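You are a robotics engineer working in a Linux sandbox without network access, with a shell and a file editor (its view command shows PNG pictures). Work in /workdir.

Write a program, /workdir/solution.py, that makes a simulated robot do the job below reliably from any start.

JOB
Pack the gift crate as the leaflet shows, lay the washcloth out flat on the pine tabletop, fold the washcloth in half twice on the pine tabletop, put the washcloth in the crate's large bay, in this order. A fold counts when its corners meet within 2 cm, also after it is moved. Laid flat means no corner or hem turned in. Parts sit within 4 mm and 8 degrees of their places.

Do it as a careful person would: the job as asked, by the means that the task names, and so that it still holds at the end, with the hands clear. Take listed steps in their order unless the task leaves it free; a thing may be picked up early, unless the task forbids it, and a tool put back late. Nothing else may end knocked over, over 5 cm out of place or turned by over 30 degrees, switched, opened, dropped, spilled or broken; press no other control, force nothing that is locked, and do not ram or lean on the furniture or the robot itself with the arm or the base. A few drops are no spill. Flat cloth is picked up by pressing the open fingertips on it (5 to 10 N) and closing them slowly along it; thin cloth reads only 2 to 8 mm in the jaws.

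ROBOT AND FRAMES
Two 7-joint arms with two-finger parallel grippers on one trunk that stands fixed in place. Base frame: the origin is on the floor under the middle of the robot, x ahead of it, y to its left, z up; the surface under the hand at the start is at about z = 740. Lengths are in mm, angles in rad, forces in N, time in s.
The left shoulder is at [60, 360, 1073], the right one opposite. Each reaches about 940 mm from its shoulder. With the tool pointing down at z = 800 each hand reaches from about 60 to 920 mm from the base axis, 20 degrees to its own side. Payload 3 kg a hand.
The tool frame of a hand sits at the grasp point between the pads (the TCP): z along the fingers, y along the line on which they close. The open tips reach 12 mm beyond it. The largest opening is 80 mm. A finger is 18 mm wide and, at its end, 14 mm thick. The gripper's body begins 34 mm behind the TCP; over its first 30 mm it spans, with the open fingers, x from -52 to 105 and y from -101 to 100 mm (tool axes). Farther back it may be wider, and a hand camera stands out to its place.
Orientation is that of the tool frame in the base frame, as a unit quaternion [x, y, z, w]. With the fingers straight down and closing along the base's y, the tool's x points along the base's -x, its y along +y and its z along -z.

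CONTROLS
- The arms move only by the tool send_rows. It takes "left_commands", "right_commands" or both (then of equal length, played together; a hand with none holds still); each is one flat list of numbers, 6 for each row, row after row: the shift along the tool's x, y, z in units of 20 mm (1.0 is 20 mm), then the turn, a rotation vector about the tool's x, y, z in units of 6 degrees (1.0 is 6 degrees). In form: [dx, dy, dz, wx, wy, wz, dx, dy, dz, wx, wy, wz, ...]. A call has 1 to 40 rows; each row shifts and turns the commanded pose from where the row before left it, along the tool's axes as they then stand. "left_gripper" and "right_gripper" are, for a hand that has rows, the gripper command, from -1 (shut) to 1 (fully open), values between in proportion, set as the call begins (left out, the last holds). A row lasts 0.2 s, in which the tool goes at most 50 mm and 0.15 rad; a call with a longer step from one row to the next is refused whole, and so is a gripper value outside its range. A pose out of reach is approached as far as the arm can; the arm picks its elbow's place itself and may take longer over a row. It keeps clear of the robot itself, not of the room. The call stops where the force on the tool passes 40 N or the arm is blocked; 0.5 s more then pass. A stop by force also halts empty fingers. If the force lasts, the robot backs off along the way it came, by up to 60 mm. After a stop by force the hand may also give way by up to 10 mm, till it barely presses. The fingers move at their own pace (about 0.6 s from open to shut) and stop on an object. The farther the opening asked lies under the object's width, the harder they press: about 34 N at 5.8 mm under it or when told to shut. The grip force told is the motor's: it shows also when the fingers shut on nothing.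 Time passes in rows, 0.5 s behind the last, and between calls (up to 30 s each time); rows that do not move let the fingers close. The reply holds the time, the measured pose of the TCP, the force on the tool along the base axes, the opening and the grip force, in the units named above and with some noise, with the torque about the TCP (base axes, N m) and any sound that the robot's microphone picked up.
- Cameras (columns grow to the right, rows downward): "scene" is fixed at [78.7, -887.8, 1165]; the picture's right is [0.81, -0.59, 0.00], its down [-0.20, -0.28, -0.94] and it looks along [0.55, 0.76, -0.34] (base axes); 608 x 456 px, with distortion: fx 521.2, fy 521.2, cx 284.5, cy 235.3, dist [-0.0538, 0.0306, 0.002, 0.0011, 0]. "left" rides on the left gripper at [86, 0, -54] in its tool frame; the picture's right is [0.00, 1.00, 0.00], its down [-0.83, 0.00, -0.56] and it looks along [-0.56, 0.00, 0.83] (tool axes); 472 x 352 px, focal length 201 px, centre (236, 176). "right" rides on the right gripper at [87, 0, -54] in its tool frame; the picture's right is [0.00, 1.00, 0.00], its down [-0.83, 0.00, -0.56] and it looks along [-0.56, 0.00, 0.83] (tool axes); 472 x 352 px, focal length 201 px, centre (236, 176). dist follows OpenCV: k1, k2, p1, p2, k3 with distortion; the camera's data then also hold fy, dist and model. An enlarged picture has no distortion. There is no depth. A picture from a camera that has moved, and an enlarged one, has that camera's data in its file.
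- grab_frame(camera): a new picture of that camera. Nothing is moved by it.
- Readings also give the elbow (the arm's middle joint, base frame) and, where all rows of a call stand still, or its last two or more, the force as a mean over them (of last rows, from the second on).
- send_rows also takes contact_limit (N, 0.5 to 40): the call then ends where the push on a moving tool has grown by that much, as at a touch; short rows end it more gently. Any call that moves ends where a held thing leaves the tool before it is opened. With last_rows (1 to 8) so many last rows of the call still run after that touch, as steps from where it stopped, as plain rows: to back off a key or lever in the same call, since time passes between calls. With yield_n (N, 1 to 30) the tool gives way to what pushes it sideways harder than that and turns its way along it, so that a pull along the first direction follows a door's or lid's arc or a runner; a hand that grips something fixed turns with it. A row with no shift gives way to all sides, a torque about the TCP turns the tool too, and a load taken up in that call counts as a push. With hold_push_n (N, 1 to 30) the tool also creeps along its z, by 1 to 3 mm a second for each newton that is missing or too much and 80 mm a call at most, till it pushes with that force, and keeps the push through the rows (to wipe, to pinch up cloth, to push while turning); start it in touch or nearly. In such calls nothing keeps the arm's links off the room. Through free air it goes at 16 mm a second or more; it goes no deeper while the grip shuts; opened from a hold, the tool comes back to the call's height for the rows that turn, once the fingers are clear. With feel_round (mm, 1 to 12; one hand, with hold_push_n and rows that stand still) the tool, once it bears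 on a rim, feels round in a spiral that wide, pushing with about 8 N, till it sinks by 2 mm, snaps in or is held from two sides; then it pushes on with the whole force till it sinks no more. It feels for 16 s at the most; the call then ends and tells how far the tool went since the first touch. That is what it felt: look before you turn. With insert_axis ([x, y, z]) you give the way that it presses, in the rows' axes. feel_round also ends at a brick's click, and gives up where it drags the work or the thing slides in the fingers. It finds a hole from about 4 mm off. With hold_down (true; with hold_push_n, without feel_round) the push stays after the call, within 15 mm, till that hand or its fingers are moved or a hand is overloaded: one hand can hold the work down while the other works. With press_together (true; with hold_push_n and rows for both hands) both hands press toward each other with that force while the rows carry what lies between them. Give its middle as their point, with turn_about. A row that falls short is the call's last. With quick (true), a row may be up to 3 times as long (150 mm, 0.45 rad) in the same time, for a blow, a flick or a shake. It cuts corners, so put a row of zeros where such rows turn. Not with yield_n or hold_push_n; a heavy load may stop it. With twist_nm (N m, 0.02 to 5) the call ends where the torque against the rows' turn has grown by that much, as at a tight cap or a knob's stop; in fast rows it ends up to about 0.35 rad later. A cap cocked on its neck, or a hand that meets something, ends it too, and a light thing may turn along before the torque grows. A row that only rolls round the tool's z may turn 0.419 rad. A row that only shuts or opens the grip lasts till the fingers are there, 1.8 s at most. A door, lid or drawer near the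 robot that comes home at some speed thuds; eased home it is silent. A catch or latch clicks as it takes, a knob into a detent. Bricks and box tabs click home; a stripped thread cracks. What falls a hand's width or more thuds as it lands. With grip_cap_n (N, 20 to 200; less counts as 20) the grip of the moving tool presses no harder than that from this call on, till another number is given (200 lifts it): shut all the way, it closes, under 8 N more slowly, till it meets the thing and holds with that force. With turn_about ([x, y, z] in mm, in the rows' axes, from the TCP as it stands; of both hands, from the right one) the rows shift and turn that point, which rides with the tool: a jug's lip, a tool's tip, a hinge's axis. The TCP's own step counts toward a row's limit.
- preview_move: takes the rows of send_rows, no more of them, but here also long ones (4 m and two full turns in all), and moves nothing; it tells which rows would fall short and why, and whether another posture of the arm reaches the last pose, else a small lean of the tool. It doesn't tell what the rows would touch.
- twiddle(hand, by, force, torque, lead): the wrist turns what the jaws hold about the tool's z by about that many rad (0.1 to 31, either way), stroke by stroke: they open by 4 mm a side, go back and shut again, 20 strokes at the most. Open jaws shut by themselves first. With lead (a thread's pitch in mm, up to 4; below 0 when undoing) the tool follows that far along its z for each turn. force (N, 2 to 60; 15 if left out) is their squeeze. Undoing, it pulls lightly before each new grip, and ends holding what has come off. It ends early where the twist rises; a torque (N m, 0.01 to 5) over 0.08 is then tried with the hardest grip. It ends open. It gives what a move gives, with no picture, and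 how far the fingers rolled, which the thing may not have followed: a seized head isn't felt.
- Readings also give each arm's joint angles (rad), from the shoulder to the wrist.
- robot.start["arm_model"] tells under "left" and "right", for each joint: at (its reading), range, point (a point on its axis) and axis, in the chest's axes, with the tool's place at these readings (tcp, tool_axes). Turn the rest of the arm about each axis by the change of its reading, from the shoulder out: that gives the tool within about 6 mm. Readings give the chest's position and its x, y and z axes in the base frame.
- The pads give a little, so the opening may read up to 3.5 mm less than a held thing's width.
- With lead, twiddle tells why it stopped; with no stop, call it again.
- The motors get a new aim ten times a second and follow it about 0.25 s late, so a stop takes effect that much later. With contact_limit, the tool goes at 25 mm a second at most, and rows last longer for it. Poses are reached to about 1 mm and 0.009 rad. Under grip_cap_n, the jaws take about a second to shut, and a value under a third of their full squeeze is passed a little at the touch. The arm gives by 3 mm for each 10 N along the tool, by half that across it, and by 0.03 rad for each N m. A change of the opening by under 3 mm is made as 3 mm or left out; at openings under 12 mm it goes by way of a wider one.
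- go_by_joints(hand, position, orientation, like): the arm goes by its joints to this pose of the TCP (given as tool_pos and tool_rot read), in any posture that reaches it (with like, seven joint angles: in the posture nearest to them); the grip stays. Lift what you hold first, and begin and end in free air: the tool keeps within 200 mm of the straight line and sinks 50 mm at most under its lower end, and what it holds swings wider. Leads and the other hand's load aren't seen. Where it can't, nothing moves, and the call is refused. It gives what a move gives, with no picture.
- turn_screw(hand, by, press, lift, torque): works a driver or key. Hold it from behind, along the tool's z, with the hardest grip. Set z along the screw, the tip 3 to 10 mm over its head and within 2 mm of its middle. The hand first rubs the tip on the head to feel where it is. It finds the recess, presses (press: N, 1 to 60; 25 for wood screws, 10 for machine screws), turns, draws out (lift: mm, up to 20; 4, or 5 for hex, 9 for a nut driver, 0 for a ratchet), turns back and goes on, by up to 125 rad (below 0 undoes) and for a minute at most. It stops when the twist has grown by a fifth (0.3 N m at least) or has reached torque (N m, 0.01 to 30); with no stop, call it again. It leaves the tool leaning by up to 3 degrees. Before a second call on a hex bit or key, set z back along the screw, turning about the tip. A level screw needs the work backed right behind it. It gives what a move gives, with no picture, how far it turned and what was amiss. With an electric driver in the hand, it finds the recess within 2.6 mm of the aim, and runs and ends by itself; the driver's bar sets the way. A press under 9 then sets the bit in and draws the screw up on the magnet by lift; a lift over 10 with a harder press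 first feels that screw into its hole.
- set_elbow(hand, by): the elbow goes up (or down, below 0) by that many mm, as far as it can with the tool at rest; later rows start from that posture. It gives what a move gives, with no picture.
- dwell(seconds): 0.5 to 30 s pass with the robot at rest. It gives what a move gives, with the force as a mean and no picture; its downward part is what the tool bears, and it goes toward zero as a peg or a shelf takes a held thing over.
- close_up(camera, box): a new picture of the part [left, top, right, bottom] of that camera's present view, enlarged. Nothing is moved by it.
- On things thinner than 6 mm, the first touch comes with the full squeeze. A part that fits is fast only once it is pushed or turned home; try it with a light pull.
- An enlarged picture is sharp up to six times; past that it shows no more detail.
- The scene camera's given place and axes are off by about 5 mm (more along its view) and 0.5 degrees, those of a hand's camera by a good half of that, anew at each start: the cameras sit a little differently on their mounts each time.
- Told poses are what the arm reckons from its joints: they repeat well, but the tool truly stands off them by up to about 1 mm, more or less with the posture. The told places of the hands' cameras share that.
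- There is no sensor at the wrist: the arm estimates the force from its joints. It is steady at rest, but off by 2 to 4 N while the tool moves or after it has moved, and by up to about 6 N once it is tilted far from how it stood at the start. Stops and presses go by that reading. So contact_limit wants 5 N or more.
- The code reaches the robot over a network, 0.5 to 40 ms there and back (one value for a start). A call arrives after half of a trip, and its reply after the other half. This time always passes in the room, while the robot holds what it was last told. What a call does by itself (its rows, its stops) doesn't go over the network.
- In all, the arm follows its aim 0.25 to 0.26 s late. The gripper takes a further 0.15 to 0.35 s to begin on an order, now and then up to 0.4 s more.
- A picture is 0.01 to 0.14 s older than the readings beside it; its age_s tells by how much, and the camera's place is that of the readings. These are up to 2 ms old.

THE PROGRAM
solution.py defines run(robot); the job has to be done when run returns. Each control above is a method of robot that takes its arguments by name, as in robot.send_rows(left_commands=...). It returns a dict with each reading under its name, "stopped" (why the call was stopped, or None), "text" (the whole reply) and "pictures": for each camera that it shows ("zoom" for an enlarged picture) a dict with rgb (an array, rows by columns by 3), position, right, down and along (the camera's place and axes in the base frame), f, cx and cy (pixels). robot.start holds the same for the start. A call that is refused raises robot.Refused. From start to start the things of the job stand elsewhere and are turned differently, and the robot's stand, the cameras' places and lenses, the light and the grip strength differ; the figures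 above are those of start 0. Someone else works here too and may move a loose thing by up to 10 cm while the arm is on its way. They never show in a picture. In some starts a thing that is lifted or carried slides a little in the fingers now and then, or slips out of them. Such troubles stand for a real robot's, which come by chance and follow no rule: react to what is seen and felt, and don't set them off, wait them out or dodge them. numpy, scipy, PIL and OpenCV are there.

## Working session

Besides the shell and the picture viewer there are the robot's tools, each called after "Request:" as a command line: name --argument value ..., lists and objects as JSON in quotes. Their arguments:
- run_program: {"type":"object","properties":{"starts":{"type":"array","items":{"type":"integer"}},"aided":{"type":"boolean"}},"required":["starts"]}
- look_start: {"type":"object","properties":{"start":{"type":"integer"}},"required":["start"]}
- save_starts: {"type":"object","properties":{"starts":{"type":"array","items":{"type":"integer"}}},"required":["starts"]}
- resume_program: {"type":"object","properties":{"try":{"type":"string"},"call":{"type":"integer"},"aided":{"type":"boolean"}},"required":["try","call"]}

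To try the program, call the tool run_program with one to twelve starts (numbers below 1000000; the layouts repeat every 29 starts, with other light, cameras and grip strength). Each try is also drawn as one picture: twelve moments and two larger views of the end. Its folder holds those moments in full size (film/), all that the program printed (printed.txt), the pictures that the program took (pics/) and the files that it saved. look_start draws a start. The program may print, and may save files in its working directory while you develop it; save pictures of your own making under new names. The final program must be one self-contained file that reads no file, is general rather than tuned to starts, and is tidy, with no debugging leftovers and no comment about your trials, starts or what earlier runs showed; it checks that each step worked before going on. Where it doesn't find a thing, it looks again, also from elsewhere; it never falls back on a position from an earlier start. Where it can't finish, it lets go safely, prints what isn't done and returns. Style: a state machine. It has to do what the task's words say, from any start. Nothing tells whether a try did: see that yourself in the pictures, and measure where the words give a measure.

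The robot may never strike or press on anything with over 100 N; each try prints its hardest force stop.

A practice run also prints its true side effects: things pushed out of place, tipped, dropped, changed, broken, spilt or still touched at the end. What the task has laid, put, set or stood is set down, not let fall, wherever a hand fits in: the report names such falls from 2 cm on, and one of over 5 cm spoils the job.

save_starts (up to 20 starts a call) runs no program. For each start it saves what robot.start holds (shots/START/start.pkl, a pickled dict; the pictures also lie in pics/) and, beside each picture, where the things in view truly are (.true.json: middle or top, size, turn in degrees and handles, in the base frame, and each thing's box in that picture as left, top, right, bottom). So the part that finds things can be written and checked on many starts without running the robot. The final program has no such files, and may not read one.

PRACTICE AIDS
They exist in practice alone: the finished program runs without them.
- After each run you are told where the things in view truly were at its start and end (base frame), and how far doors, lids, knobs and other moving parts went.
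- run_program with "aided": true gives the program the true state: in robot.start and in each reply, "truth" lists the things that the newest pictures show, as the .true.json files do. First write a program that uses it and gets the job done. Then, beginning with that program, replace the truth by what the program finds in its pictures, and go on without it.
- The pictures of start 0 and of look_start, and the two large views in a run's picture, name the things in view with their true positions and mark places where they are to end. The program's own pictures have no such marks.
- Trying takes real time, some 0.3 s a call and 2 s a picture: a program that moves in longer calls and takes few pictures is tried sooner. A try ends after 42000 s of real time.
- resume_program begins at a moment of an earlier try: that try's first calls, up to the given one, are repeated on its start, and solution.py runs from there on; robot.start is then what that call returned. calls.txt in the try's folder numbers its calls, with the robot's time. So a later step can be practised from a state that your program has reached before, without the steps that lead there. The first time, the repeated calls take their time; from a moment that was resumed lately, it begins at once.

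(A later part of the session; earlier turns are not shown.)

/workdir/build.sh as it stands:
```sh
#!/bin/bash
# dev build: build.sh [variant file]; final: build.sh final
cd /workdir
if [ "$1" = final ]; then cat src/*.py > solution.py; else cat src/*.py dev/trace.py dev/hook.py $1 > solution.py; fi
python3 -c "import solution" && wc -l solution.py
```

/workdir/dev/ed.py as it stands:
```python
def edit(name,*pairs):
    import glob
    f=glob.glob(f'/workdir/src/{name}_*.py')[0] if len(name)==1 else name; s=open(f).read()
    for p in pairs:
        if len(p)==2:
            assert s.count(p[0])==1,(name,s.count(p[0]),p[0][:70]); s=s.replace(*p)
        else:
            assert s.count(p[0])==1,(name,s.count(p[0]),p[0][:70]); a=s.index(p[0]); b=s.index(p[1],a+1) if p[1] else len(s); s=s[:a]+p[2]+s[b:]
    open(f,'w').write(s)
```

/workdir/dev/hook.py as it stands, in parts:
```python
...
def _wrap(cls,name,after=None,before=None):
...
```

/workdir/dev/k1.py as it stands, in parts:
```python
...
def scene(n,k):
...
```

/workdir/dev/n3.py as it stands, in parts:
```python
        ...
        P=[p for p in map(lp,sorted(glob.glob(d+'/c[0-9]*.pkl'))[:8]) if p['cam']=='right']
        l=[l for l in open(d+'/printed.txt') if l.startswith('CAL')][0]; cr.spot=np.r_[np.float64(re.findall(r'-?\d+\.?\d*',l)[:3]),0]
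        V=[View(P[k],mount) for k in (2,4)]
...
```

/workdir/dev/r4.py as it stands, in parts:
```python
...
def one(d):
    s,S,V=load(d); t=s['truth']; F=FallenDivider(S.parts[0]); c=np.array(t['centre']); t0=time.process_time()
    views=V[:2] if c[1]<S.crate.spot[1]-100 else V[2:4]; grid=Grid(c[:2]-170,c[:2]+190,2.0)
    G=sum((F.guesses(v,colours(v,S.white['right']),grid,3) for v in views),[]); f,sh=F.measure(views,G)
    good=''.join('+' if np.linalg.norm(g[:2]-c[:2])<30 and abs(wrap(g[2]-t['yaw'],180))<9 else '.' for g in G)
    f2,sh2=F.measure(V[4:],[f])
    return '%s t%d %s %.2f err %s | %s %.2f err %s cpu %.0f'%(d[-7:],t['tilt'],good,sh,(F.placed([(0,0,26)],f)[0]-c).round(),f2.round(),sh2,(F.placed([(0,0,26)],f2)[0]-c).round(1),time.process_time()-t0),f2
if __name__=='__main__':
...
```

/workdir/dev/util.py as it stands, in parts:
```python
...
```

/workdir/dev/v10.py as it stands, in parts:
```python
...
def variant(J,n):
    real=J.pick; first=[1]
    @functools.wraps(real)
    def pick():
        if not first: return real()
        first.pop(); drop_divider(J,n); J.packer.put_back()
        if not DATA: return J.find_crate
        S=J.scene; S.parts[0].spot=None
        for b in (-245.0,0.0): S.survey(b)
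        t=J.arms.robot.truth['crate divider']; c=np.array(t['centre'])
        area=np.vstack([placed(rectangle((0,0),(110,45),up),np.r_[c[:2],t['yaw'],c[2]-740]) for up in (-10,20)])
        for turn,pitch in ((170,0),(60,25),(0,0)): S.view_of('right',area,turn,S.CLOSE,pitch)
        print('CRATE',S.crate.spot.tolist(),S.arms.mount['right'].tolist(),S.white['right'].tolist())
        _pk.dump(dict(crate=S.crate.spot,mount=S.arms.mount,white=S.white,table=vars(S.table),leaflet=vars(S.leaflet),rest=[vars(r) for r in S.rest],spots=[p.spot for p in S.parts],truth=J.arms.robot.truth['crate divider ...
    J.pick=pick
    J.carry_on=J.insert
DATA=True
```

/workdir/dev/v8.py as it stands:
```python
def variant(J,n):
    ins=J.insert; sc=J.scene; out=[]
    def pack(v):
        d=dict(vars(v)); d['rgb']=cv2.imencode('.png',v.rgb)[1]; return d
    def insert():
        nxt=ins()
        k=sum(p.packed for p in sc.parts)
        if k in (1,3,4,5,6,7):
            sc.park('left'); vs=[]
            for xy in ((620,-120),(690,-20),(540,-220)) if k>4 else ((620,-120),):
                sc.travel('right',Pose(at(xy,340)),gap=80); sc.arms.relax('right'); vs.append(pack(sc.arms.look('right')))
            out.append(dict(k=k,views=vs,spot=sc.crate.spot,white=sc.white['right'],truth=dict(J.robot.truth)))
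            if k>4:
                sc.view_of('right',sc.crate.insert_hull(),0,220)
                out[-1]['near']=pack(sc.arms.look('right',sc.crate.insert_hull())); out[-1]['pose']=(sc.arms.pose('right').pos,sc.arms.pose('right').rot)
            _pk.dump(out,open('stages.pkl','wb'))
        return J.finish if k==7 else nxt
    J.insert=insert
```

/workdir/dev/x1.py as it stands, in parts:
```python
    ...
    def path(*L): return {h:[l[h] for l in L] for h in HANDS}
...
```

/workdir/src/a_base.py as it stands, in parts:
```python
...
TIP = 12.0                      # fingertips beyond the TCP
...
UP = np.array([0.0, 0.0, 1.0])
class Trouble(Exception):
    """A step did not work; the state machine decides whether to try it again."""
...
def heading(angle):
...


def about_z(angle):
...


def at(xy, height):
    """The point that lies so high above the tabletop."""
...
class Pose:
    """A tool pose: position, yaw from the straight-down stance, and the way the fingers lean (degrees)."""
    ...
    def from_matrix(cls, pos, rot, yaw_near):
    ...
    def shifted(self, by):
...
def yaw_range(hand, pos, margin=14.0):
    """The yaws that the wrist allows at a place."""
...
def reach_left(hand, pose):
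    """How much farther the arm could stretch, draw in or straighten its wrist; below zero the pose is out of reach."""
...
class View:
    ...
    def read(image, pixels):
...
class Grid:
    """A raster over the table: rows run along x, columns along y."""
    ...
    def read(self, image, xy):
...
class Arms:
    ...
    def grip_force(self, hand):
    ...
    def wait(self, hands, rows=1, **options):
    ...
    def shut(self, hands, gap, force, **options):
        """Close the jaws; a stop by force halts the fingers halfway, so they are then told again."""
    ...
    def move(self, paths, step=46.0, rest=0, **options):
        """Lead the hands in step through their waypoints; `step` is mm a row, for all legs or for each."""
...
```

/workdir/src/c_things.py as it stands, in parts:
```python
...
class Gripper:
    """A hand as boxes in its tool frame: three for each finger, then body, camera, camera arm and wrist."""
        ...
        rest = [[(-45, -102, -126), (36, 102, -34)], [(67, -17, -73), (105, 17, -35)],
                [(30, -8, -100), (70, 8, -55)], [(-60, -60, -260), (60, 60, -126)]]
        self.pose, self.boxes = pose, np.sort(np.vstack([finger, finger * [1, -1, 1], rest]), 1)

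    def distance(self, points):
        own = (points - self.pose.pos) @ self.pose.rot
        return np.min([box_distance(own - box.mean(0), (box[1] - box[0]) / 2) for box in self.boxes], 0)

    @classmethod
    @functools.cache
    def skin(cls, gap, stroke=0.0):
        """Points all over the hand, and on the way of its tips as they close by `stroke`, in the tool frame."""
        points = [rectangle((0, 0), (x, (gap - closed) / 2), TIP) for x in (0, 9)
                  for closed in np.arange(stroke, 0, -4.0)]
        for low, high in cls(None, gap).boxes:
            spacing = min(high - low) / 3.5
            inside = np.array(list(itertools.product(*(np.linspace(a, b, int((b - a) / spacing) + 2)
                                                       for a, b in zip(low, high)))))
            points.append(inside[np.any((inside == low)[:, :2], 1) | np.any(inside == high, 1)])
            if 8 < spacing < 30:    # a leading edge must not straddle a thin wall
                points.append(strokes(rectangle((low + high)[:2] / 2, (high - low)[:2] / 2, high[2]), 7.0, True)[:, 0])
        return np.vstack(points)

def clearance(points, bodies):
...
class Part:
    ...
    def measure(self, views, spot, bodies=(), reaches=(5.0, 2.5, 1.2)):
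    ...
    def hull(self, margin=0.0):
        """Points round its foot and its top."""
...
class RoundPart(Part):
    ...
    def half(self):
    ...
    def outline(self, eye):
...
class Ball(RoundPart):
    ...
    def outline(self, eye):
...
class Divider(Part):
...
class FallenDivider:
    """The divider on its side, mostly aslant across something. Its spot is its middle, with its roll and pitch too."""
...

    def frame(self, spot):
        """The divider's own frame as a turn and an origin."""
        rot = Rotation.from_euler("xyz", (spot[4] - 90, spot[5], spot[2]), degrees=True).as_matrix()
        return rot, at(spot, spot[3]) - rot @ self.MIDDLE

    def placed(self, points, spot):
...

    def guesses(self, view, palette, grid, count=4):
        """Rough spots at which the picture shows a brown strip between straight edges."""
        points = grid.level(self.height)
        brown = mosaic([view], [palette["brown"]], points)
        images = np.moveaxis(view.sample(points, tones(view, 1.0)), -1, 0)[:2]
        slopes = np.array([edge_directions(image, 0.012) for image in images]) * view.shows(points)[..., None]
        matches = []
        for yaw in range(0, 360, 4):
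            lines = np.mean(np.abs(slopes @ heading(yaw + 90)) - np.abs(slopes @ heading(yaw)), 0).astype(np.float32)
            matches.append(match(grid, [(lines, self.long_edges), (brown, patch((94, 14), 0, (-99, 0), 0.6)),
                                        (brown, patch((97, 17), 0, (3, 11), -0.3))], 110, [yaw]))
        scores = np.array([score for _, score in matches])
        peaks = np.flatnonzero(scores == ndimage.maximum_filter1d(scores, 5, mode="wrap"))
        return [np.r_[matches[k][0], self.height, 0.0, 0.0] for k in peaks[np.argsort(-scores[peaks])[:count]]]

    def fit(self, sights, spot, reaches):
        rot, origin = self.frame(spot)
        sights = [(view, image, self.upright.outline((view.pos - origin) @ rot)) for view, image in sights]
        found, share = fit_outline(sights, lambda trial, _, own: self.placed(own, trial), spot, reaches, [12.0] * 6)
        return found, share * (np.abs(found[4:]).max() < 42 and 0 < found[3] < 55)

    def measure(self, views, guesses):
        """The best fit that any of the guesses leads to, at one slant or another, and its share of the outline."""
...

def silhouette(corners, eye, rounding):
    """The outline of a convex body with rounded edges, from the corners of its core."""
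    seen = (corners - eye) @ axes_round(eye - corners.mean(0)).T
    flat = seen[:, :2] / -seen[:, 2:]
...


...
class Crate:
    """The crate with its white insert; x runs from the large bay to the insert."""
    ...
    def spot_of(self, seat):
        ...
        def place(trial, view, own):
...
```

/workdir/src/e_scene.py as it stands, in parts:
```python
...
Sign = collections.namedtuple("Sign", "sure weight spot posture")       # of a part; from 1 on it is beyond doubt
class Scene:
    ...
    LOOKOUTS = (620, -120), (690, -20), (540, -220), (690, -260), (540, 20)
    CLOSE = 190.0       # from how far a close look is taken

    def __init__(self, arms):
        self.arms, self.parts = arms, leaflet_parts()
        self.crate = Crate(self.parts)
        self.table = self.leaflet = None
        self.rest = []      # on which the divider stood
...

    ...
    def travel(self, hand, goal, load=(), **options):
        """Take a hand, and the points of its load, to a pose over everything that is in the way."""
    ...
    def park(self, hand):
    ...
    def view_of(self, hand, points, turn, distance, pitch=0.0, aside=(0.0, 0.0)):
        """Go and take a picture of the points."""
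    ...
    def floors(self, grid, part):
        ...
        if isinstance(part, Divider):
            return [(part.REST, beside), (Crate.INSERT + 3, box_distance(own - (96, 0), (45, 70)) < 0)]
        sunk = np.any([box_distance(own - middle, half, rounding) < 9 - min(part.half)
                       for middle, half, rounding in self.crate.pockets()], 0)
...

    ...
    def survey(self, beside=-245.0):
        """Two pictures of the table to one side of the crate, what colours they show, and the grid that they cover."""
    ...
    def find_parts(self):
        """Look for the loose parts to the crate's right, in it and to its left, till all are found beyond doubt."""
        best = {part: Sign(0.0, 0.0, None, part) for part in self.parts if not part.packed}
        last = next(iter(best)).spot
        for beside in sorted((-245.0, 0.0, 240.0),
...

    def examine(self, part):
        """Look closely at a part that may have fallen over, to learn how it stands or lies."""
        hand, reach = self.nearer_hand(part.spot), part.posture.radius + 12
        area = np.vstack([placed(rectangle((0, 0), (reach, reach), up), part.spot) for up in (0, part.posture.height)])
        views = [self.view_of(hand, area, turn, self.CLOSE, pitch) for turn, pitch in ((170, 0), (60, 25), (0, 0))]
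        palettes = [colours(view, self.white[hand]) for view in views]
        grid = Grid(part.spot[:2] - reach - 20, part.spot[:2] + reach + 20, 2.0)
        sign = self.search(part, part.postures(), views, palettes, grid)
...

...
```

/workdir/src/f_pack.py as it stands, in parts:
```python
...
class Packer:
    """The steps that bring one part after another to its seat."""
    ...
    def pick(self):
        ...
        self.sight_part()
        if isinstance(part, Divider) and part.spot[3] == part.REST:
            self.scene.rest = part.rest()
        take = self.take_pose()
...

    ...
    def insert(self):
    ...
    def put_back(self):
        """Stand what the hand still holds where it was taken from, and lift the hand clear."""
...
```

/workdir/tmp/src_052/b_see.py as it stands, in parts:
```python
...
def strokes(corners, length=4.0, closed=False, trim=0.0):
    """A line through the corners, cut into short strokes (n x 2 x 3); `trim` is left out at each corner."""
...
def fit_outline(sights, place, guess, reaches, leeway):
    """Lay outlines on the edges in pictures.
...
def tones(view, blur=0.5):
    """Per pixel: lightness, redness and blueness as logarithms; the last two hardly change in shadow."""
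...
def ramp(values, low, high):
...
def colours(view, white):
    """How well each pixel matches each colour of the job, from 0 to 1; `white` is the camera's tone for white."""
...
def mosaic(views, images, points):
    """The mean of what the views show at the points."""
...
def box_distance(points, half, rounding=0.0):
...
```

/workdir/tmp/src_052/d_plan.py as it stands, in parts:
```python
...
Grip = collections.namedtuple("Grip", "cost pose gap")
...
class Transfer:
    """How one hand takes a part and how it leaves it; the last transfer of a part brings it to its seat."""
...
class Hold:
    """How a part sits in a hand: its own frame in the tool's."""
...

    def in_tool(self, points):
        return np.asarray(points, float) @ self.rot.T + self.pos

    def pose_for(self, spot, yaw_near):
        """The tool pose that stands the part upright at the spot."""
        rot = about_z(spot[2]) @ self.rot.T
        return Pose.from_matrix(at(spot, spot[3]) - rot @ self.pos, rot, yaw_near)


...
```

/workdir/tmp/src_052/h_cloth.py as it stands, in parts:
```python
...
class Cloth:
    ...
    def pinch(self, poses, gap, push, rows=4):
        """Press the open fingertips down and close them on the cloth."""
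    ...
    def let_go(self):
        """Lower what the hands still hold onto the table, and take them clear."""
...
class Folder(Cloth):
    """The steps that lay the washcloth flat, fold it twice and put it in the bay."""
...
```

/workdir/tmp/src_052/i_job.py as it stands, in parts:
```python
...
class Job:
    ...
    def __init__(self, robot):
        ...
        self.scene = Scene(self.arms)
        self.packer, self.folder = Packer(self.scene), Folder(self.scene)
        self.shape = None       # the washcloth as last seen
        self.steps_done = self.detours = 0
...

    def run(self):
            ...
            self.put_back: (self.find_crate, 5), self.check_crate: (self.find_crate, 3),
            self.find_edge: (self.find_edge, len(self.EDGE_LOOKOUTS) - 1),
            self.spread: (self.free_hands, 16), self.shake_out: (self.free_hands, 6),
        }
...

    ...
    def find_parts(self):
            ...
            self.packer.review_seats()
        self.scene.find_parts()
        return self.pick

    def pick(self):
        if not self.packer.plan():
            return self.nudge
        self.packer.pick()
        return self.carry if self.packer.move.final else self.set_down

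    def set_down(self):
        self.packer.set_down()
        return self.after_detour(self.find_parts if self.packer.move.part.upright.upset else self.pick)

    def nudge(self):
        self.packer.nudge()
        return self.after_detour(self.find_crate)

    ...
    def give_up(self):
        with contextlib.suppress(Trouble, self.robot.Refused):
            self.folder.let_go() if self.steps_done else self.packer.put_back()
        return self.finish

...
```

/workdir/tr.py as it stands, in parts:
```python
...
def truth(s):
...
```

```bash
cd /workdir && python3 - <<'E'
import sys; sys.path.insert(0,'dev')
from ed import edit
edit('c',('''    def frame(self, spot):
        """The divider's own frame as a turn and an origin."""
        rot = Rotation.from_euler("xyz", (spot[4] - 90, spot[5], spot[2]), degrees=True).as_matrix()
        return rot, at(spot, spot[3]) - rot @ self.MIDDLE
''','''    @classmethod
    def frame(cls, spot):
        """The divider's own frame as a turn and an origin; its y points down."""
        rot = Rotation.from_euler("xyz", (spot[4] - 90, spot[5], spot[2]), degrees=True).as_matrix()
        return rot, at(spot, spot[3]) - rot @ cls.MIDDLE
'''),
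('''    def guesses(self, view, palette, grid, count=4):''','''    def guesses(self, view, palette, grid, count=3):'''),
('''    def fit(self, sights, spot, reaches):''','def silhouette(corners','''    def measure(self, views, palettes, guesses):
        """The best fit that any of the guesses leads to, at one slant or another, and its share of the outline."""
        images, face = [tones(view) for view in views], strokes([(-90, -2.5, 17), (90, -2.5, 17)])

        def fit(spot, reaches):
            rot, origin = self.frame(spot)
            sights = [(view, image, self.upright.outline((view.pos - origin) @ rot))
                      for view, image in zip(views, images)]
            spot, share = fit_outline(sights, lambda trial, _, own: self.placed(own, trial), spot, reaches, [12.0] * 6)
            brown = mosaic(views, [palette["brown"] for palette in palettes], self.placed(face, spot)).mean()
            return spot, share * ramp(brown, 0.25, 0.5) * (np.abs(spot[4:]).max() < 42 and 0 < spot[3] < 55)

        slants = (0, 0, 0), (-15, 0, 0), (0, 0, -14), (0, 0, 14), (-15, -25, 0), (-15, 25, 0)
        fits = [fit(guess + np.r_[0, 0, 0, slant], (12.0, 7.0, 3.0)) for guess in guesses for slant in slants]
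        return fit(max(fits, key=lambda found: found[1])[0], (6.0, 3.5, 2.0))


'''))
edit('d',('''    def in_tool(self, points):''','''    @classmethod
    def by(cls, point, camera, fingers):
        """The hold with the TCP at a point of the part, and the tool's x and z along these of its directions."""
        rot = np.array([camera, np.cross(fingers, camera), fingers], float)
        return cls(rot, -rot @ point)

    def in_tool(self, points):'''),
('''    def pose_for(self, spot, yaw_near):
        """The tool pose that stands the part upright at the spot."""
        rot = about_z(spot[2]) @ self.rot.T
        return Pose.from_matrix(at(spot, spot[3]) - rot @ self.pos, rot, yaw_near)
''','''    def pose_in(self, turn, origin, yaw_near):
        """The tool pose that gives the part's own frame this turn and origin."""
        rot = turn @ self.rot.T
        return Pose.from_matrix(origin - rot @ self.pos, rot, yaw_near)

    def pose_for(self, spot, yaw_near):
        """The tool pose that stands the part upright at the spot."""
        return self.pose_in(about_z(spot[2]), at(spot, spot[3]), yaw_near)
'''))
edit('e',('''    CLOSE = 190.0       # from how far a close look is taken
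''','''    CLOSE = 190.0       # from how far a close look is taken
'''),
('''            return [(part.REST, beside), (Crate.INSERT + 3, box_distance(own - (96, 0), (45, 70)) < 0)]
''','''            return [(part.REST, beside), (Crate.INSERT + 3, box_distance(own - (96, 0), (45, 70)) < 0),
                    (Crate.FLOOR, box_distance(own - Crate.BAY, (30, 30)) < 0)]
'''),
('''        best = {part: Sign(0.0, 0.0, None, part) for part in self.parts if not part.packed}
''','''        if self.divider.upset and not self.divider.packed:
            self.find_fallen()
        best = {part: Sign(0.0, 0.0, None, part) for part in self.parts
                if not part.packed and not isinstance(part.posture, FallenDivider)}
'''),
('''        self.crate = Crate(self.parts)
''','''        self.crate, self.divider = Crate(self.parts), self.parts[0]
'''),
('''    def examine(self, part):
''','''    def close_views(self, hand, area):
        views = [self.view_of(hand, area, turn, self.CLOSE, pitch) for turn, pitch in ((170, 0), (60, 25), (0, 0))]
        return views, [colours(view, self.white[hand]) for view in views]

    def find_fallen(self):
        """See whether the divider lies on its side near where it last was, and how."""
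        divider, fallen, last = self.divider, FallenDivider(self.divider), self.divider.spot
        views, palettes, _ = self.survey(last[1] - self.crate.spot[1])
        grid = Grid(last[:2] - 190, last[:2] + 190, 2.0)
        guesses = [guess for view, palette in zip(views, palettes) for guess in fallen.guesses(view, palette, grid)]
        spot, share = fallen.measure(views, palettes, guesses)
        if share > 0.55:
            spot, share = fallen.measure(*self.close_views("right", fallen.placed(divider.hull(15.0), spot)), [spot])
        divider.posture, divider.spot = (fallen, spot) if share > 0.62 else (divider, last[:4])

    def examine(self, part):
'''),
('''        views = [self.view_of(hand, area, turn, self.CLOSE, pitch) for turn, pitch in ((170, 0), (60, 25), (0, 0))]
        palettes = [colours(view, self.white[hand]) for view in views]
        grid = Grid(part.spot[:2] - reach''','''        views, palettes = self.close_views(hand, area)
        grid = Grid(part.spot[:2] - reach'''))
edit('f',('''        if isinstance(part, Divider) and part.spot[3] == part.REST:
''','''        if isinstance(part, Divider) and box_distance(part.spot[:2] - self.crate.spot[:2], Crate.HALF) > 0:
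'''))
open('src/f_pack.py','a').write('''

class Handover:
    """Stands a fallen divider up: the right hand tilts it by one shoulder's edges, the left takes the other's faces."""
    Pinch = collections.namedtuple("Pinch", "cost end hold pose gap")

    def __init__(self, scene):
        self.scene, self.arms, self.divider = scene, scene.arms, scene.divider
        self.pinch = None

    @staticmethod
    def pose(hand, hold, frame):
        return hold.pose_in(*frame, np.mean(yaw_range(hand, frame[1])))

    @staticmethod
    def ease(hand, pose):
        """How much reach and wrist turn a pose leaves; below zero the arm cannot take it."""
        low, high = yaw_range(hand, pose.pos)
        return min(reach_left(hand, pose), pose.yaw - low, high - pose.yaw)

    def meeting(self):
        """The divider's frame where the hands meet: well above the table, its tab tilted half way to the left."""
        return FallenDivider.frame((290 + self.scene.crate.spot[0] / 2, 0.0, 0.0, 170.0, 45.0, 0.0))

    def pinches(self):
        """The edge grips that fit, with the camera outward; the deeper the fingertips get, the better."""
        bodies, lying = self.scene.bodies(but=self.divider), FallenDivider.frame(self.divider.spot)
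        for end, along, pitch, depth, play in itertools.product((-1, 1), range(48, 89, 8), (-30, -15, 0, 15, 30),
                                                                (12.0, 8.0, 4.0, 1.5, 0.0), (14.0, 7.0)):
            cos, sin = heading(pitch)
            hold = Hold.by((end * along, depth - TIP * cos - 9 * abs(sin), Divider.SHOULDER / 2),
                           (end * cos, sin, 0), (-end * sin, cos, 0))
            pose, gap = self.pose("right", hold, lying), Divider.SHOULDER + play
            ease = min(self.ease("right", pose), self.ease("right", self.pose("right", hold, self.meeting())))
            if ease > 0 and depth >= abs(pitch) / 4 and along + 3 * min(pitch, 0) / 2 > 40:
                room = clearance(pose.place(Gripper.skin(gap, play)), bodies).min()
                if room > 0.5:
                    risk = 12 * np.exp(-room / 2.5) + 20 * np.exp(-depth / 3) + 6 * np.exp(-ease / 8) - play
                    yield self.Pinch(risk + abs(pitch) / 8 + abs(along - 64) / 16, end, hold, pose, gap)

    def holding(self):
        return abs(self.arms.gap("right") - Divider.SHOULDER) < 3 and self.arms.grip_force("right") > 3

    def carry_to(self, pose):
        self.scene.travel("right", pose, self.pinch.hold.in_tool(self.divider.hull()), but=self.divider, step=30)

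    def lift(self):
        arms = self.arms
        self.pinch = min(self.pinches(), key=lambda pinch: pinch.cost, default=None)
        if not self.pinch:
            raise Trouble("no grip fits the fallen divider")
        pose, back = self.pinch.pose, -self.pinch.pose.rot[:, 2]
        self.scene.park("left")
        self.scene.travel("right", pose.shifted(back * 40), gap=self.pinch.gap)
        if arms.move({"right": pose}, step=4, contact_limit=7):
            arms.move({"right": arms.pose("right").shifted(back * 1.5)})
        arms.shut("right", Divider.SHOULDER - self.divider.squeeze, self.divider.grip_n)
        if not self.holding():
            raise Trouble("the fallen divider is not in the jaws")
        arms.move({"right": arms.pose("right").shifted(UP * 50)}, step=10)
        self.carry_to(self.pose("right", self.pinch.hold, self.meeting()))

    def pass_on(self):
        """Give the divider to the left hand; returns that hand's hold and the transfer that stands it in the bay."""
        arms, divider, end = self.arms, self.divider, self.pinch.end
        hold = Hold.by((-65 * end, 0, Divider.SHOULDER - 6), (-end, 0, 0), -UP)
        take = self.pose("left", hold, self.meeting())
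        self.scene.travel("left", take.shifted(take.rot[:, 2] * -110), gap=40)
        if (arms.move({"left": take.shifted(take.rot[:, 2] * -35)}, step=25)
                or arms.move({"left": take}, step=4, contact_limit=7) or not self.holding()):
            raise Trouble("the left hand does not get to the divider")
        arms.shut("left", 0.0, divider.grip_n)
        if not 2.5 < arms.gap("left") < 8:
            raise Trouble("the left hand has missed the divider")
        arms.wait("right", gap=Divider.SHOULDER + 20)
        arms.move({"right": arms.pose("right").shifted(arms.pose("right").rot[:, 2] * -110)}, step=20)
        goals = [self.scene.crate.spot_of(np.r_[Crate.BAY, yaw, Crate.FLOOR]) for yaw in range(45, 360, 90)]
        leaves = [self.pose("left", hold, (about_z(goal[2]), at(goal, goal[3]))) for goal in goals]
        goal, leave = max(zip(goals, leaves),
                          key=lambda pair: min(self.ease("left", pair[1]), 20) - abs(pair[1].yaw - take.yaw) / 20)
        divider.spot, divider.posture, self.pinch = goal, divider, None
        grip = Grip(0.0, leave, 20.0)
        return hold, Transfer("left", divider, goal, (0.0, 2 * divider.half[1]), grip, grip)

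    def lay_back(self):
        """Draw the left hand away, and lay the divider where it lay if the right hand still has it."""
        arms, pinch, self.divider.upset = self.arms, self.pinch, True
        if not pinch:
            return
        if np.linalg.norm(arms.pose("left").pos - arms.pose("right").pos) < 260:
            arms.wait("left", gap=40)
            arms.move({"left": arms.pose("left").shifted(arms.pose("left").rot[:, 2] * -110)}, step=20)
        if self.holding():
            self.carry_to(pinch.pose.shifted(UP * 25))
            arms.move({"right": pinch.pose}, step=3, contact_limit=8)
        self.divider.spot[:2] = arms.pose("right").place(pinch.hold.in_tool(FallenDivider.MIDDLE))[:2]
        arms.wait("right", gap=pinch.gap)
        arms.move({"right": arms.pose("right").shifted(UP * 50)}, step=15)
''')
edit('i',('''        self.packer, self.folder = Packer(self.scene), Folder(self.scene)
''','''        self.packer, self.handover, self.folder = Packer(self.scene), Handover(self.scene), Folder(self.scene)
'''),
('''            self.find_edge: (self.find_edge''','''            self.lift_divider: (self.lay_back, 4), self.hand_over: (self.lay_back, 3),
            self.lay_back: (self.find_crate, 3), self.find_edge: (self.find_edge'''),
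('''        self.scene.find_parts()
        return self.pick
''','''        self.scene.find_parts()
        return self.lift_divider if isinstance(self.scene.divider.posture, FallenDivider) else self.pick

    def lift_divider(self):
        self.handover.lift()
        return self.hand_over

    def hand_over(self):
        self.packer.hold, self.packer.move = self.handover.pass_on()
        self.scene.park("right")
        return self.set_down

    def lay_back(self):
        self.handover.lay_back()
        return self.find_crate
'''),
('''            self.folder.let_go() if self.steps_done else self.packer.put_back()
''','''            if self.steps_done:
                self.folder.let_go()
            else:
                self.packer.put_back()
                self.handover.lay_back()
'''))
s=open('dev/r4.py').read()
s=s.replace("F.measure(views,G)","F.measure(views,[colours(v,S.white['right']) for v in views],G)").replace("F.measure(V[4:],[f])","F.measure(V[4:],[colours(v,S.white['right']) for v in V[4:]],[f])")
s=s.replace("    return '%s t%d","    S.divider.spot=f2; S.divider.posture=F; H=Handover(S); P=list(H.pinches()); b=min(P,key=lambda p:p.cost,default=None); good+=' n%d %s'%(len(P),b and (round(b.cost),b.end,(-b.hold.rot.T@b.hold.pos).round()[:2],round(b.pose.yaw),b.pose.lean.round(),b.gap))\n    return '%s t%d")
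open('dev/r4.py','w').write(s)
E
python3 dev/r4.py | sed 's/np.float64//g; s/array//g'
```

```text
_start0 t82 ++.++. n52 (-8, -1, ([-64.,  -6.]), -29, ([2., 7.]), 49.0) 0.81 err [ 1.  0. -1.] | [ 580. -119.  329.   32.    7.  -13.] 0.64 err [ 0.8  0.6 -0.6] cpu 4
start12 t60 ++.++. n0 None 0.86 err [-1. -4.  0.] | [ 603. -199.  180.    6.   30.   -0.] 0.73 err [-1.1 -3.1 -3.6] cpu 5
start14 t79 +.+++. n65 (-9, -1, ([-48.,  -4.]), -43, ([15., -0.]), 49.0) 0.84 err [ 1. -2. -1.] | [728. -65. 315.  30.  11. -11.] 0.78 err [ 1.6 -0.8 -1.1] cpu 5
start17 t92 ++.++. n48 (-10, -1, ([-56.,   0.]), 42, ([ 0., -3.]), 49.0) 0.80 err [-1.  1.  0.] | [656. -37.  42.  40.  -2.   2.] 0.59 err [-0.   0.1  0.1] cpu 5
start19 t90 .+.++. n10 (-5, 1, ([48.,  0.]), 18, ([-0., -0.]), 49.0) 0.86 err [-0. -1. -0.] | [ 575. -282.  198.   21.   -0.   -0.] 0.84 err [ 0.4  0.  -0.1] cpu 4
_start2 t74 ++.+.+ n8 (0, 1, ([88., -6.]), 213, ([13., 27.]), 49.0) 0.66 err [-0.  2. -1.] | [ 651. -175.   34.   25.   15.  -11.] 0.72 err [-0.1  1.4 -0.5] cpu 4
start21 t91 ++.++. n24 (-7, -1, ([-72.,   0.]), 48, ([ 0., -2.]), 49.0) 0.80 err [0. 1. 1.] | [709. -70.  48.  40.  -1.   1.] 0.49 err [-0.4  0.2 -0.6] cpu 4
start24 t73 ++.++. n24 (5, -1, ([-88., -10.]), -32, ([-1., 19.]), 49.0) 0.74 err [ 1.  1. -2.] | [ 736. -192.  330.   37.   15.   11.] 0.83 err [ 1.5  0.5 -0.6] cpu 4
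_start5 t78 ++.++. n78 (-10, -1, ([-48.,  -4.]), -44, ([16., -1.]), 49.0) 0.77 err [ 3. -0. -2.] | [633. -14. 315.  32.  11. -12.] 0.68 err [ 2.1  0.1 -1.6] cpu 5
_start7 t85 ++.++. n162 (-14, -1, ([-64.,   0.]), -35, ([ 8., -1.]), 49.0) 0.79 err [ 1. -1.  0.] | [650. -34. 325.  37.   4.  -7.] 0.73 err [ 1.1 -0.9 -1.3] cpu 5
_start9 t2 ..+... n0 None 0.00 err [-69. -78. -68.] | [ 595. -158.  363.   -8.    3.  -16.] 0.00 err [-71.5 -77.6 -71.8] cpu 4
```

```bash
cd /workdir && python3 - <<'E'
import sys; sys.path.insert(0,'dev')
from ed import edit
edit('c',('''            brown = mosaic(views, [palette["brown"] for palette in palettes], self.placed(face, spot)).mean()
''','''            brown = max(mosaic([view], [palette["brown"]], self.placed(face, spot)).mean()
                        for view, palette in zip(views, palettes))
'''))
s=open('dev/v10.py').read()
s=s.replace("    J.carry_on=J.insert\nDATA=True","""    ins=J.insert
    @functools.wraps(ins)
    def insert():
        ins(); print('SEATED',J.arms.robot.truth['crate divider']['centre']); return J.finish
    J.insert=insert
_wrap(Scene,'find_fallen',lambda s,r:print('FALLEN',type(s.divider.posture).__name__,s.divider.spot))
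_wrap(FallenDivider,'measure',lambda s,r,*a:print('  fmeas',r[0],round(float(r[1]),2)))
_wrap(Handover,'carry_to',before=lambda s,*a:print('PINCH',round(s.pinch.cost),s.pinch.end,(-s.pinch.hold.rot.T@s.pinch.hold.pos),s.pinch.pose.lean))
DATA=False""")
open('dev/v10.py','w').write(s)
E
python3 dev/r4.py | sed -E 's/ n[0-9]+ .*\|/ |/' | cut -c1-100; ./build.sh dev/v10.py
```

```text
_start0 t82 ++.++. | [ 580. -119.  329.   32.    7.  -13.] 0.86 err [ 0.8  0.6 -0.6] cpu 4
start12 t60 ++.++. | [ 603. -199.  180.    6.   30.   -0.] 0.73 err [-1.1 -3.1 -3.6] cpu 5
start14 t79 +.+++. | [728. -65. 315.  30.  11. -11.] 0.78 err [ 1.6 -0.8 -1.1] cpu 5
start17 t92 ++.++. | [656. -37.  42.  40.  -2.   2.] 0.90 err [-0.   0.1  0.1] cpu 5
start19 t90 .+.++. | [ 575. -282.  198.   21.   -0.   -0.] 0.84 err [ 0.4  0.  -0.1] cpu 4
_start2 t74 ++.+.+ | [ 651. -175.   34.   25.   15.  -11.] 0.72 err [-0.1  1.4 -0.5] cpu 4
start21 t91 ++.++. | [709. -70.  48.  40.  -1.   1.] 0.89 err [-0.4  0.2 -0.6] cpu 4
start24 t73 ++.++. | [ 736. -192.  330.   37.   15.   11.] 0.83 err [ 1.5  0.5 -0.6] cpu 5
_start5 t78 ++.++. | [633. -14. 315.  32.  11. -12.] 0.76 err [ 2.1  0.1 -1.6] cpu 5
_start7 t85 ++.++. | [650. -34. 325.  37.   4.  -7.] 0.90 err [ 1.1 -0.9 -1.3] cpu 5
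_start9 t2 ..+... | [ 595. -158.  363.   -8.    3.  -16.] 0.00 err [-71.5 -77.6 -71.8] cpu 4
2679 solution.py
```

Request:
run_program --starts '[0,2,14,17,19,24]' --aided true

```text
start 0: the program ran to its end; ended at 197 s after 100 calls; force stops 0; side effects: none; picture: runs/056_start0/film.png
truly, at the start (base frame, mm): crate divider middle [552.0, -238.0, 771.0], turned -4.0 degrees; bubble bath bottle middle [559.0, -401.0, 782.0], turned -49.0 degrees; lip balm middle [371.0, -346.0, 769.0], turned 141.0 degrees; guest soap middle [638.0, -341.0, 760.0], turned -145.0 degrees; gift ball middle [451.0, -398.0, 765.0], turned 143.0 degrees; gift ball middle [539.0, -325.0, 765.0], turned 0.0 degrees; gift ball middle [400.0, -239.0, 765.0], turned -77.0 degrees; washcloth middle [616.0, 261.0, 759.0], its own corners [[591.0, 371.0, 743.0], [555.0, 265.0, 743.0], [688.0, 100.0, 743.0], [717.0, 313.0, 744.0]], 35% lying open; pine tabletop top [648.0, -10.0, 740.0], turned -90.0 degrees; crate's large bay top [492.0, -75.0, 745.0], turned -90.0 degrees; pine gift crate middle [556.0, -75.0, 760.0], turned -90.0 degrees; divider rest middle [552.0, -238.0, 749.0], turned -94.0 degrees; leaflet middle [832.0, -200.0, 873.0], turned -90.0 degrees; light switch rocker middle [934.0, -380.0, 1193.0], turned to 7.0 degrees (shut -7.0, open 7.0)
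truly, at the end (base frame, mm): crate divider middle [588.0, -79.0, 772.0], turned -90.0 degrees; bubble bath bottle middle [559.0, -401.0, 782.0], turned -49.0 degrees; lip balm middle [371.0, -346.0, 769.0], turned 141.0 degrees; guest soap middle [638.0, -341.0, 760.0], turned -145.0 degrees; gift ball middle [451.0, -398.0, 765.0], turned 143.0 degrees; gift ball middle [539.0, -325.0, 765.0], turned 0.0 degrees; gift ball middle [400.0, -239.0, 765.0], turned -77.0 degrees; washcloth middle [616.0, 261.0, 759.0], its own corners [[591.0, 371.0, 743.0], [555.0, 265.0, 743.0], [688.0, 100.0, 743.0], [717.0, 313.0, 744.0]], 35% lying open; pine tabletop top [648.0, -10.0, 740.0], turned -90.0 degrees; crate's large bay top [491.0, -79.0, 745.0], turned -90.0 degrees
truly, parts that move: light switch rocker turns from -7 (shut) to 7 (open) degrees: 7 at the start, 7 to 7 on the way, 7 at the end
#99 t195.2 R[12] [420.7,-560.4,1040.1] y20.0 l[0.2,0.2] F[-1.4,0.8,0.0] g13.0 n0 
  #100 t196.5 R[0] [420.6,-560.4,1039.9] y20.0 l[0.1,0.1] F[-0.7,1.6,0.6] g13.0 n0 hand=right position=[420.7,-560.4,1040.1] like=[-0.956,-0.374,0.45,2.548,0.0,0.965,-0.836] orientation=[-0.174,0.985,0.001,0.002]
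Not done: pack the crate, lay the washcloth flat, fold it once, fold it twice, put it in the bay
CPU 29

start 2: the program ran to its end; ended at 189 s after 97 calls; force stops 0; side effects: none; picture: runs/056_start2/film.png
truly, at the start (base frame, mm): crate divider middle [647.0, -170.0, 771.0], turned 1.0 degrees; bubble bath bottle middle [792.0, -260.0, 782.0], turned 146.0 degrees; lip balm middle [718.0, -333.0, 769.0], turned 89.0 degrees; guest soap middle [709.0, -268.0, 760.0], turned 25.0 degrees; gift ball middle [494.0, -235.0, 765.0], turned -117.0 degrees; gift ball middle [583.0, -364.0, 765.0], turned -78.0 degrees; gift ball middle [509.0, -315.0, 765.0], turned 4.0 degrees; washcloth middle [645.0, 304.0, 759.0], its own corners [[634.0, 399.0, 743.0], [580.0, 305.0, 743.0], [721.0, 145.0, 743.0], [745.0, 359.0, 746.0]], 37% lying open; pine tabletop top [748.0, 40.0, 740.0], turned -90.0 degrees; crate's large bay top [592.0, -25.0, 745.0], turned -90.0 degrees; divider rest middle [647.0, -170.0, 749.0], turned -89.0 degrees; pine gift crate middle [656.0, -25.0, 760.0], turned -90.0 degrees; leaflet middle [932.0, -150.0, 873.0], turned -90.0 degrees
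truly, at the end (base frame, mm): crate divider middle [689.0, -30.0, 772.0], turned 90.0 degrees; bubble bath bottle middle [792.0, -260.0, 782.0], turned 146.0 degrees; lip balm middle [718.0, -333.0, 769.0], turned 89.0 degrees; guest soap middle [709.0, -268.0, 760.0], turned 25.0 degrees; gift ball middle [494.0, -235.0, 765.0], turned -117.0 degrees; gift ball middle [583.0, -364.0, 765.0], turned -78.0 degrees; gift ball middle [509.0, -315.0, 765.0], turned 4.0 degrees; washcloth middle [645.0, 304.0, 759.0], its own corners [[634.0, 399.0, 743.0], [580.0, 305.0, 743.0], [721.0, 145.0, 743.0], [745.0, 359.0, 746.0]], 37% lying open; pine tabletop top [748.0, 40.0, 740.0], turned -90.0 degrees; crate's large bay top [592.0, -30.0, 745.0], turned -90.0 degrees
truly, parts that move: light switch rocker turns from -7 (shut) to 7 (open) degrees: 7 at the start, 7 to 7 on the way, 7 at the end
PTH divider 5.0
  #95 t183.3 R[1] [688.3,-29.1,791.8] y90.0 l[0.3,0.0] F[-0.9,0.2,1.1] g12.9 n0 
  #96 t184.5 R[3] [688.7,-29.4,828.7] y90.0 l[0.4,0.1] F[-1.3,0.7,-0.8] g12.9 n0 
SEATED [689.0, -30.0, 772.0]
  #97 t188.8 R[14] [421.7,-558.5,1043.0] y20.1 l[-0.2,-0.2] F[-0.3,1.7,-2.5] g12.9 n0 
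Not done: pack the crate, lay the washcloth flat, fold it once, fold it twice, put it in the bay
CPU 29

start 14: the program ran to its end; ended at 207 s after 98 calls; force stops 0; side effects: none; picture: runs/056_start14/film.png
truly, at the start (base frame, mm): crate divider middle [693.0, -186.0, 771.0], turned 0.0 degrees; bubble bath bottle middle [716.0, -275.0, 782.0], turned 66.0 degrees; lip balm middle [571.0, -158.0, 769.0], turned 84.0 degrees; guest soap middle [849.0, -340.0, 760.0], turned 101.0 degrees; gift ball middle [638.0, -289.0, 765.0], turned -86.0 degrees; gift ball middle [827.0, -249.0, 765.0], turned 129.0 degrees; gift ball middle [559.0, -255.0, 765.0], turned -77.0 degrees; washcloth middle [726.0, 301.0, 759.0], its own corners [[738.0, 395.0, 743.0], [663.0, 314.0, 743.0], [757.0, 129.0, 743.0], [835.0, 338.0, 744.0]], 38% lying open; pine tabletop top [798.0, 40.0, 740.0], turned -90.0 degrees; crate's large bay top [642.0, -25.0, 745.0], turned -90.0 degrees
truly, at the end (base frame, mm): crate divider middle [739.0, -32.0, 772.0], turned 90.0 degrees; bubble bath bottle middle [716.0, -275.0, 782.0], turned 66.0 degrees; lip balm middle [571.0, -158.0, 769.0], turned 84.0 degrees; guest soap middle [849.0, -340.0, 760.0], turned 101.0 degrees; gift ball middle [638.0, -289.0, 765.0], turned -86.0 degrees; gift ball middle [827.0, -249.0, 765.0], turned 129.0 degrees; gift ball middle [559.0, -255.0, 765.0], turned -77.0 degrees; washcloth middle [726.0, 301.0, 759.0], its own corners [[738.0, 395.0, 743.0], [663.0, 314.0, 743.0], [757.0, 129.0, 743.0], [835.0, 338.0, 744.0]], 38% lying open; pine tabletop top [798.0, 40.0, 740.0], turned -90.0 degrees; crate's large bay top [643.0, -32.0, 745.0], turned -90.0 degrees
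truly, parts that move: light switch rocker turns from -7 (shut) to 7 (open) degrees: 7 at the start, 7 to 7 on the way, 7 at the end
789.6] y90.0 l[-0.2,0.1] F[-1.6,0.9,0.4] g12.8 n0 
        ~ crate divider [739, -32, 772] y90 t0
  #97 t203.3 R[3] [738.9,-32.0,829.2] y90.0 l[-0.2,0.1] F[-1.1,-0.8,-0.1] g12.8 n0 
SEATED [739.0, -32.0, 772.0]
  #98 t207.0 R[15] [420.7,-561.3,1039.1] y20.0 l[0.2,0.0] F[-1.9,0.5,0.1] g12.8 n0 
Not done: pack the crate, lay the washcloth flat, fold it once, fold it twice, put it in the bay
CPU 30

start 17: the program ran to its end; ended at 197 s after 99 calls; force stops 0; side effects: none; picture: runs/056_start17/film.png
truly, at the start (base frame, mm): crate divider middle [648.0, -135.0, 771.0], turned 0.0 degrees; bubble bath bottle middle [492.0, -121.0, 782.0], turned 166.0 degrees; lip balm middle [469.0, -241.0, 769.0], turned -8.0 degrees; guest soap middle [775.0, -225.0, 760.0], turned -158.0 degrees; gift ball middle [534.0, -292.0, 765.0], turned -165.0 degrees; gift ball middle [688.0, -262.0, 765.0], turned 90.0 degrees; gift ball middle [579.0, -207.0, 765.0], turned -136.0 degrees; washcloth middle [667.0, 382.0, 758.0], its own corners [[655.0, 479.0, 743.0], [603.0, 388.0, 743.0], [716.0, 218.0, 743.0], [766.0, 442.0, 745.0]], 37% lying open; pine tabletop top [748.0, 90.0, 740.0], turned -90.0 degrees; crate's large bay top [592.0, 25.0, 745.0], turned -90.0 degrees; divider rest middle [648.0, -135.0, 749.0], turned -90.0 degrees; pine gift crate middle [656.0, 25.0, 760.0], turned -90.0 degrees
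truly, at the end (base frame, mm): crate divider middle [688.0, 23.0, 772.0], turned 90.0 degrees; bubble bath bottle middle [492.0, -121.0, 782.0], turned 166.0 degrees; lip balm middle [469.0, -241.0, 769.0], turned -8.0 degrees; guest soap middle [775.0, -225.0, 760.0], turned -158.0 degrees; gift ball middle [534.0, -292.0, 765.0], turned -165.0 degrees; gift ball middle [688.0, -262.0, 765.0], turned 90.0 degrees; gift ball middle [579.0, -207.0, 765.0], turned -136.0 degrees; washcloth middle [667.0, 382.0, 758.0], its own corners [[655.0, 479.0, 743.0], [603.0, 388.0, 743.0], [716.0, 218.0, 743.0], [766.0, 442.0, 745.0]], 37% lying open; pine tabletop top [748.0, 90.0, 740.0], turned -90.0 degrees; crate's large bay top [592.0, 23.0, 745.0], turned -90.0 degrees
truly, parts that move: light switch rocker turns from -7 (shut) to 7 (open) degrees: 7 at the start, 7 to 7 on the way, 7 at the end
 t0
DEPTH divider 5.0
  #97 t192.2 R[1] [687.7,20.3,791.1] y90.0 l[-0.1,0.1] F[1.0,-0.8,0.2] g13.0 n0 
  #98 t193.3 R[3] [687.7,20.4,829.2] y90.0 l[0.0,0.2] F[1.1,0.4,-0.4] g13.0 n0 
SEATED [688.0, 23.0, 772.0]
  #99 t197.1 R[15] [420.9,-559.6,1042.3] y20.1 l[0.1,0.1] F[1.5,1.7,-1.1] g13.0 n0 
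Not done: pack the crate, lay the washcloth flat, fold it once, fold it twice, put it in the bay
CPU 28

start 19: the program ran to its end; ended at 277 s after 149 calls; force stops 0; side effects: none; picture: runs/056_start19/film.png
truly, at the start (base frame, mm): crate divider middle [555.0, -279.0, 771.0], turned 2.0 degrees; bubble bath bottle middle [670.0, -378.0, 782.0], turned -34.0 degrees; lip balm middle [590.0, -462.0, 769.0], turned -118.0 degrees; guest soap middle [591.0, -394.0, 760.0], turned -118.0 degrees; gift ball middle [406.0, -326.0, 765.0], turned -111.0 degrees; gift ball middle [513.0, -360.0, 765.0], turned -90.0 degrees; gift ball middle [427.0, -423.0, 765.0], turned 38.0 degrees; washcloth middle [569.0, 198.0, 759.0], its own corners [[593.0, 291.0, 743.0], [508.0, 222.0, 743.0], [576.0, 22.0, 743.0], [677.0, 213.0, 743.0]], 37% lying open; pine tabletop top [648.0, -60.0, 740.0], turned -90.0 degrees; crate's large bay top [492.0, -125.0, 745.0], turned -90.0 degrees; divider rest middle [555.0, -279.0, 749.0], turned -88.0 degrees; pine gift crate middle [556.0, -125.0, 760.0], turned -90.0 degrees; leaflet middle [832.0, -250.0, 873.0], turned -90.0 degrees; light switch rocker middle [934.0, -430.0, 1193.0], turned to 7.0 degrees (shut -7.0, open 7.0)
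truly, at the end (base frame, mm): crate divider middle [584.0, -292.0, 759.0], turned 25.0 degrees; bubble bath bottle middle [670.0, -378.0, 782.0], turned -34.0 degrees; lip balm middle [590.0, -462.0, 769.0], turned -118.0 degrees; guest soap middle [591.0, -394.0, 760.0], turned -118.0 degrees; gift ball middle [406.0, -326.0, 765.0], turned -111.0 degrees; gift ball middle [513.0, -360.0, 765.0], turned -90.0 degrees; gift ball middle [427.0, -423.0, 765.0], turned 38.0 degrees; washcloth middle [569.0, 198.0, 759.0], its own corners [[593.0, 291.0, 743.0], [508.0, 222.0, 743.0], [576.0, 22.0, 743.0], [677.0, 213.0, 743.0]], 37% lying open; pine tabletop top [648.0, -60.0, 740.0], turned -90.0 degrees; crate's large bay top [492.0, -125.0, 745.0], turned -90.0 degrees; divider rest middle [555.0, -279.0, 749.0], turned -88.0 degrees
truly, parts that move: light switch rocker turns from -7 (shut) to 7 (open) degrees: 7 at the start, 7 to 7 on the way, 7 at the end

  #148 t275.6 R[9] [419.5,-560.0,1040.1] y20.0 l[0.0,-0.2] F[1.7,2.0,1.0] g79.6 n0 
  #149 t277.3 R[0] [419.6,-560.1,1040.1] y19.9 l[0.4,-0.4] F[0.9,1.6,1.5] g79.6 n0 hand=right position=[419.5,-560.0,1040.1] like=[-0.946,-0.4,0.45,2.552,0.0,0.974,-0.735] orientation=[-0.174,0.985,-0.002,0.0]
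Not done: pack the crate, lay the washcloth flat, fold it once, fold it twice, put it in the bay
CPU 88

start 24: the program ran to its end; ended at 277 s after 147 calls; force stops 0; side effects: none; picture: runs/056_start24/film.png
truly, at the start (base frame, mm): crate divider middle [720.0, -229.0, 771.0], turned -5.0 degrees; bubble bath bottle middle [694.0, -306.0, 782.0], turned -41.0 degrees; lip balm middle [762.0, -344.0, 769.0], turned 35.0 degrees; guest soap middle [545.0, -245.0, 760.0], turned 24.0 degrees; gift ball middle [510.0, -401.0, 765.0], turned -90.0 degrees; gift ball middle [616.0, -321.0, 765.0], turned -159.0 degrees; gift ball middle [532.0, -318.0, 765.0], turned -135.0 degrees; washcloth middle [662.0, 244.0, 759.0], its own corners [[683.0, 337.0, 744.0], [599.0, 265.0, 743.0], [686.0, 71.0, 743.0], [771.0, 261.0, 743.0]], 37% lying open; pine tabletop top [748.0, -10.0, 740.0], turned -90.0 degrees; crate's large bay top [592.0, -75.0, 745.0], turned -90.0 degrees; divider rest middle [720.0, -229.0, 749.0], turned -95.0 degrees; pine gift crate middle [656.0, -75.0, 760.0], turned -90.0 degrees
truly, at the end (base frame, mm): crate divider middle [727.0, -229.0, 761.0], turned -9.0 degrees; bubble bath bottle middle [694.0, -306.0, 782.0], turned -41.0 degrees; lip balm middle [762.0, -344.0, 769.0], turned 35.0 degrees; guest soap middle [545.0, -245.0, 760.0], turned 24.0 degrees; gift ball middle [510.0, -401.0, 765.0], turned -90.0 degrees; gift ball middle [616.0, -321.0, 765.0], turned -159.0 degrees; gift ball middle [532.0, -318.0, 765.0], turned -135.0 degrees; washcloth middle [662.0, 244.0, 759.0], its own corners [[683.0, 337.0, 744.0], [599.0, 265.0, 743.0], [686.0, 71.0, 743.0], [771.0, 261.0, 743.0]],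 37% lying open; pine tabletop top [748.0, -10.0, 740.0], turned -90.0 degrees; crate's large bay top [591.0, -75.0, 745.0], turned -90.0 degrees
truly, parts that move: light switch rocker turns from -7 (shut) to 7 (open) degrees: 7 at the start, 7 to 7 on the way, 7 at the end
 [419.8,-560.6,1040.6] y19.7 l[0.1,-0.1] F[-1.4,0.4,-2.1] g79.9 n0 
  #147 t276.9 R[0] [420.1,-560.8,1040.9] y19.9 l[0.2,0.0] F[-0.9,0.4,0.3] g79.9 n0 hand=right position=[419.8,-560.6,1040.6] like=[-0.9390000000000001,-0.435,0.45,2.545,0.0,0.993,-0.649] orientation=[-0.171,0.985,-0.001,0.001]
Not done: pack the crate, lay the washcloth flat, fold it once, fold it twice, put it in the bay
CPU 89
```

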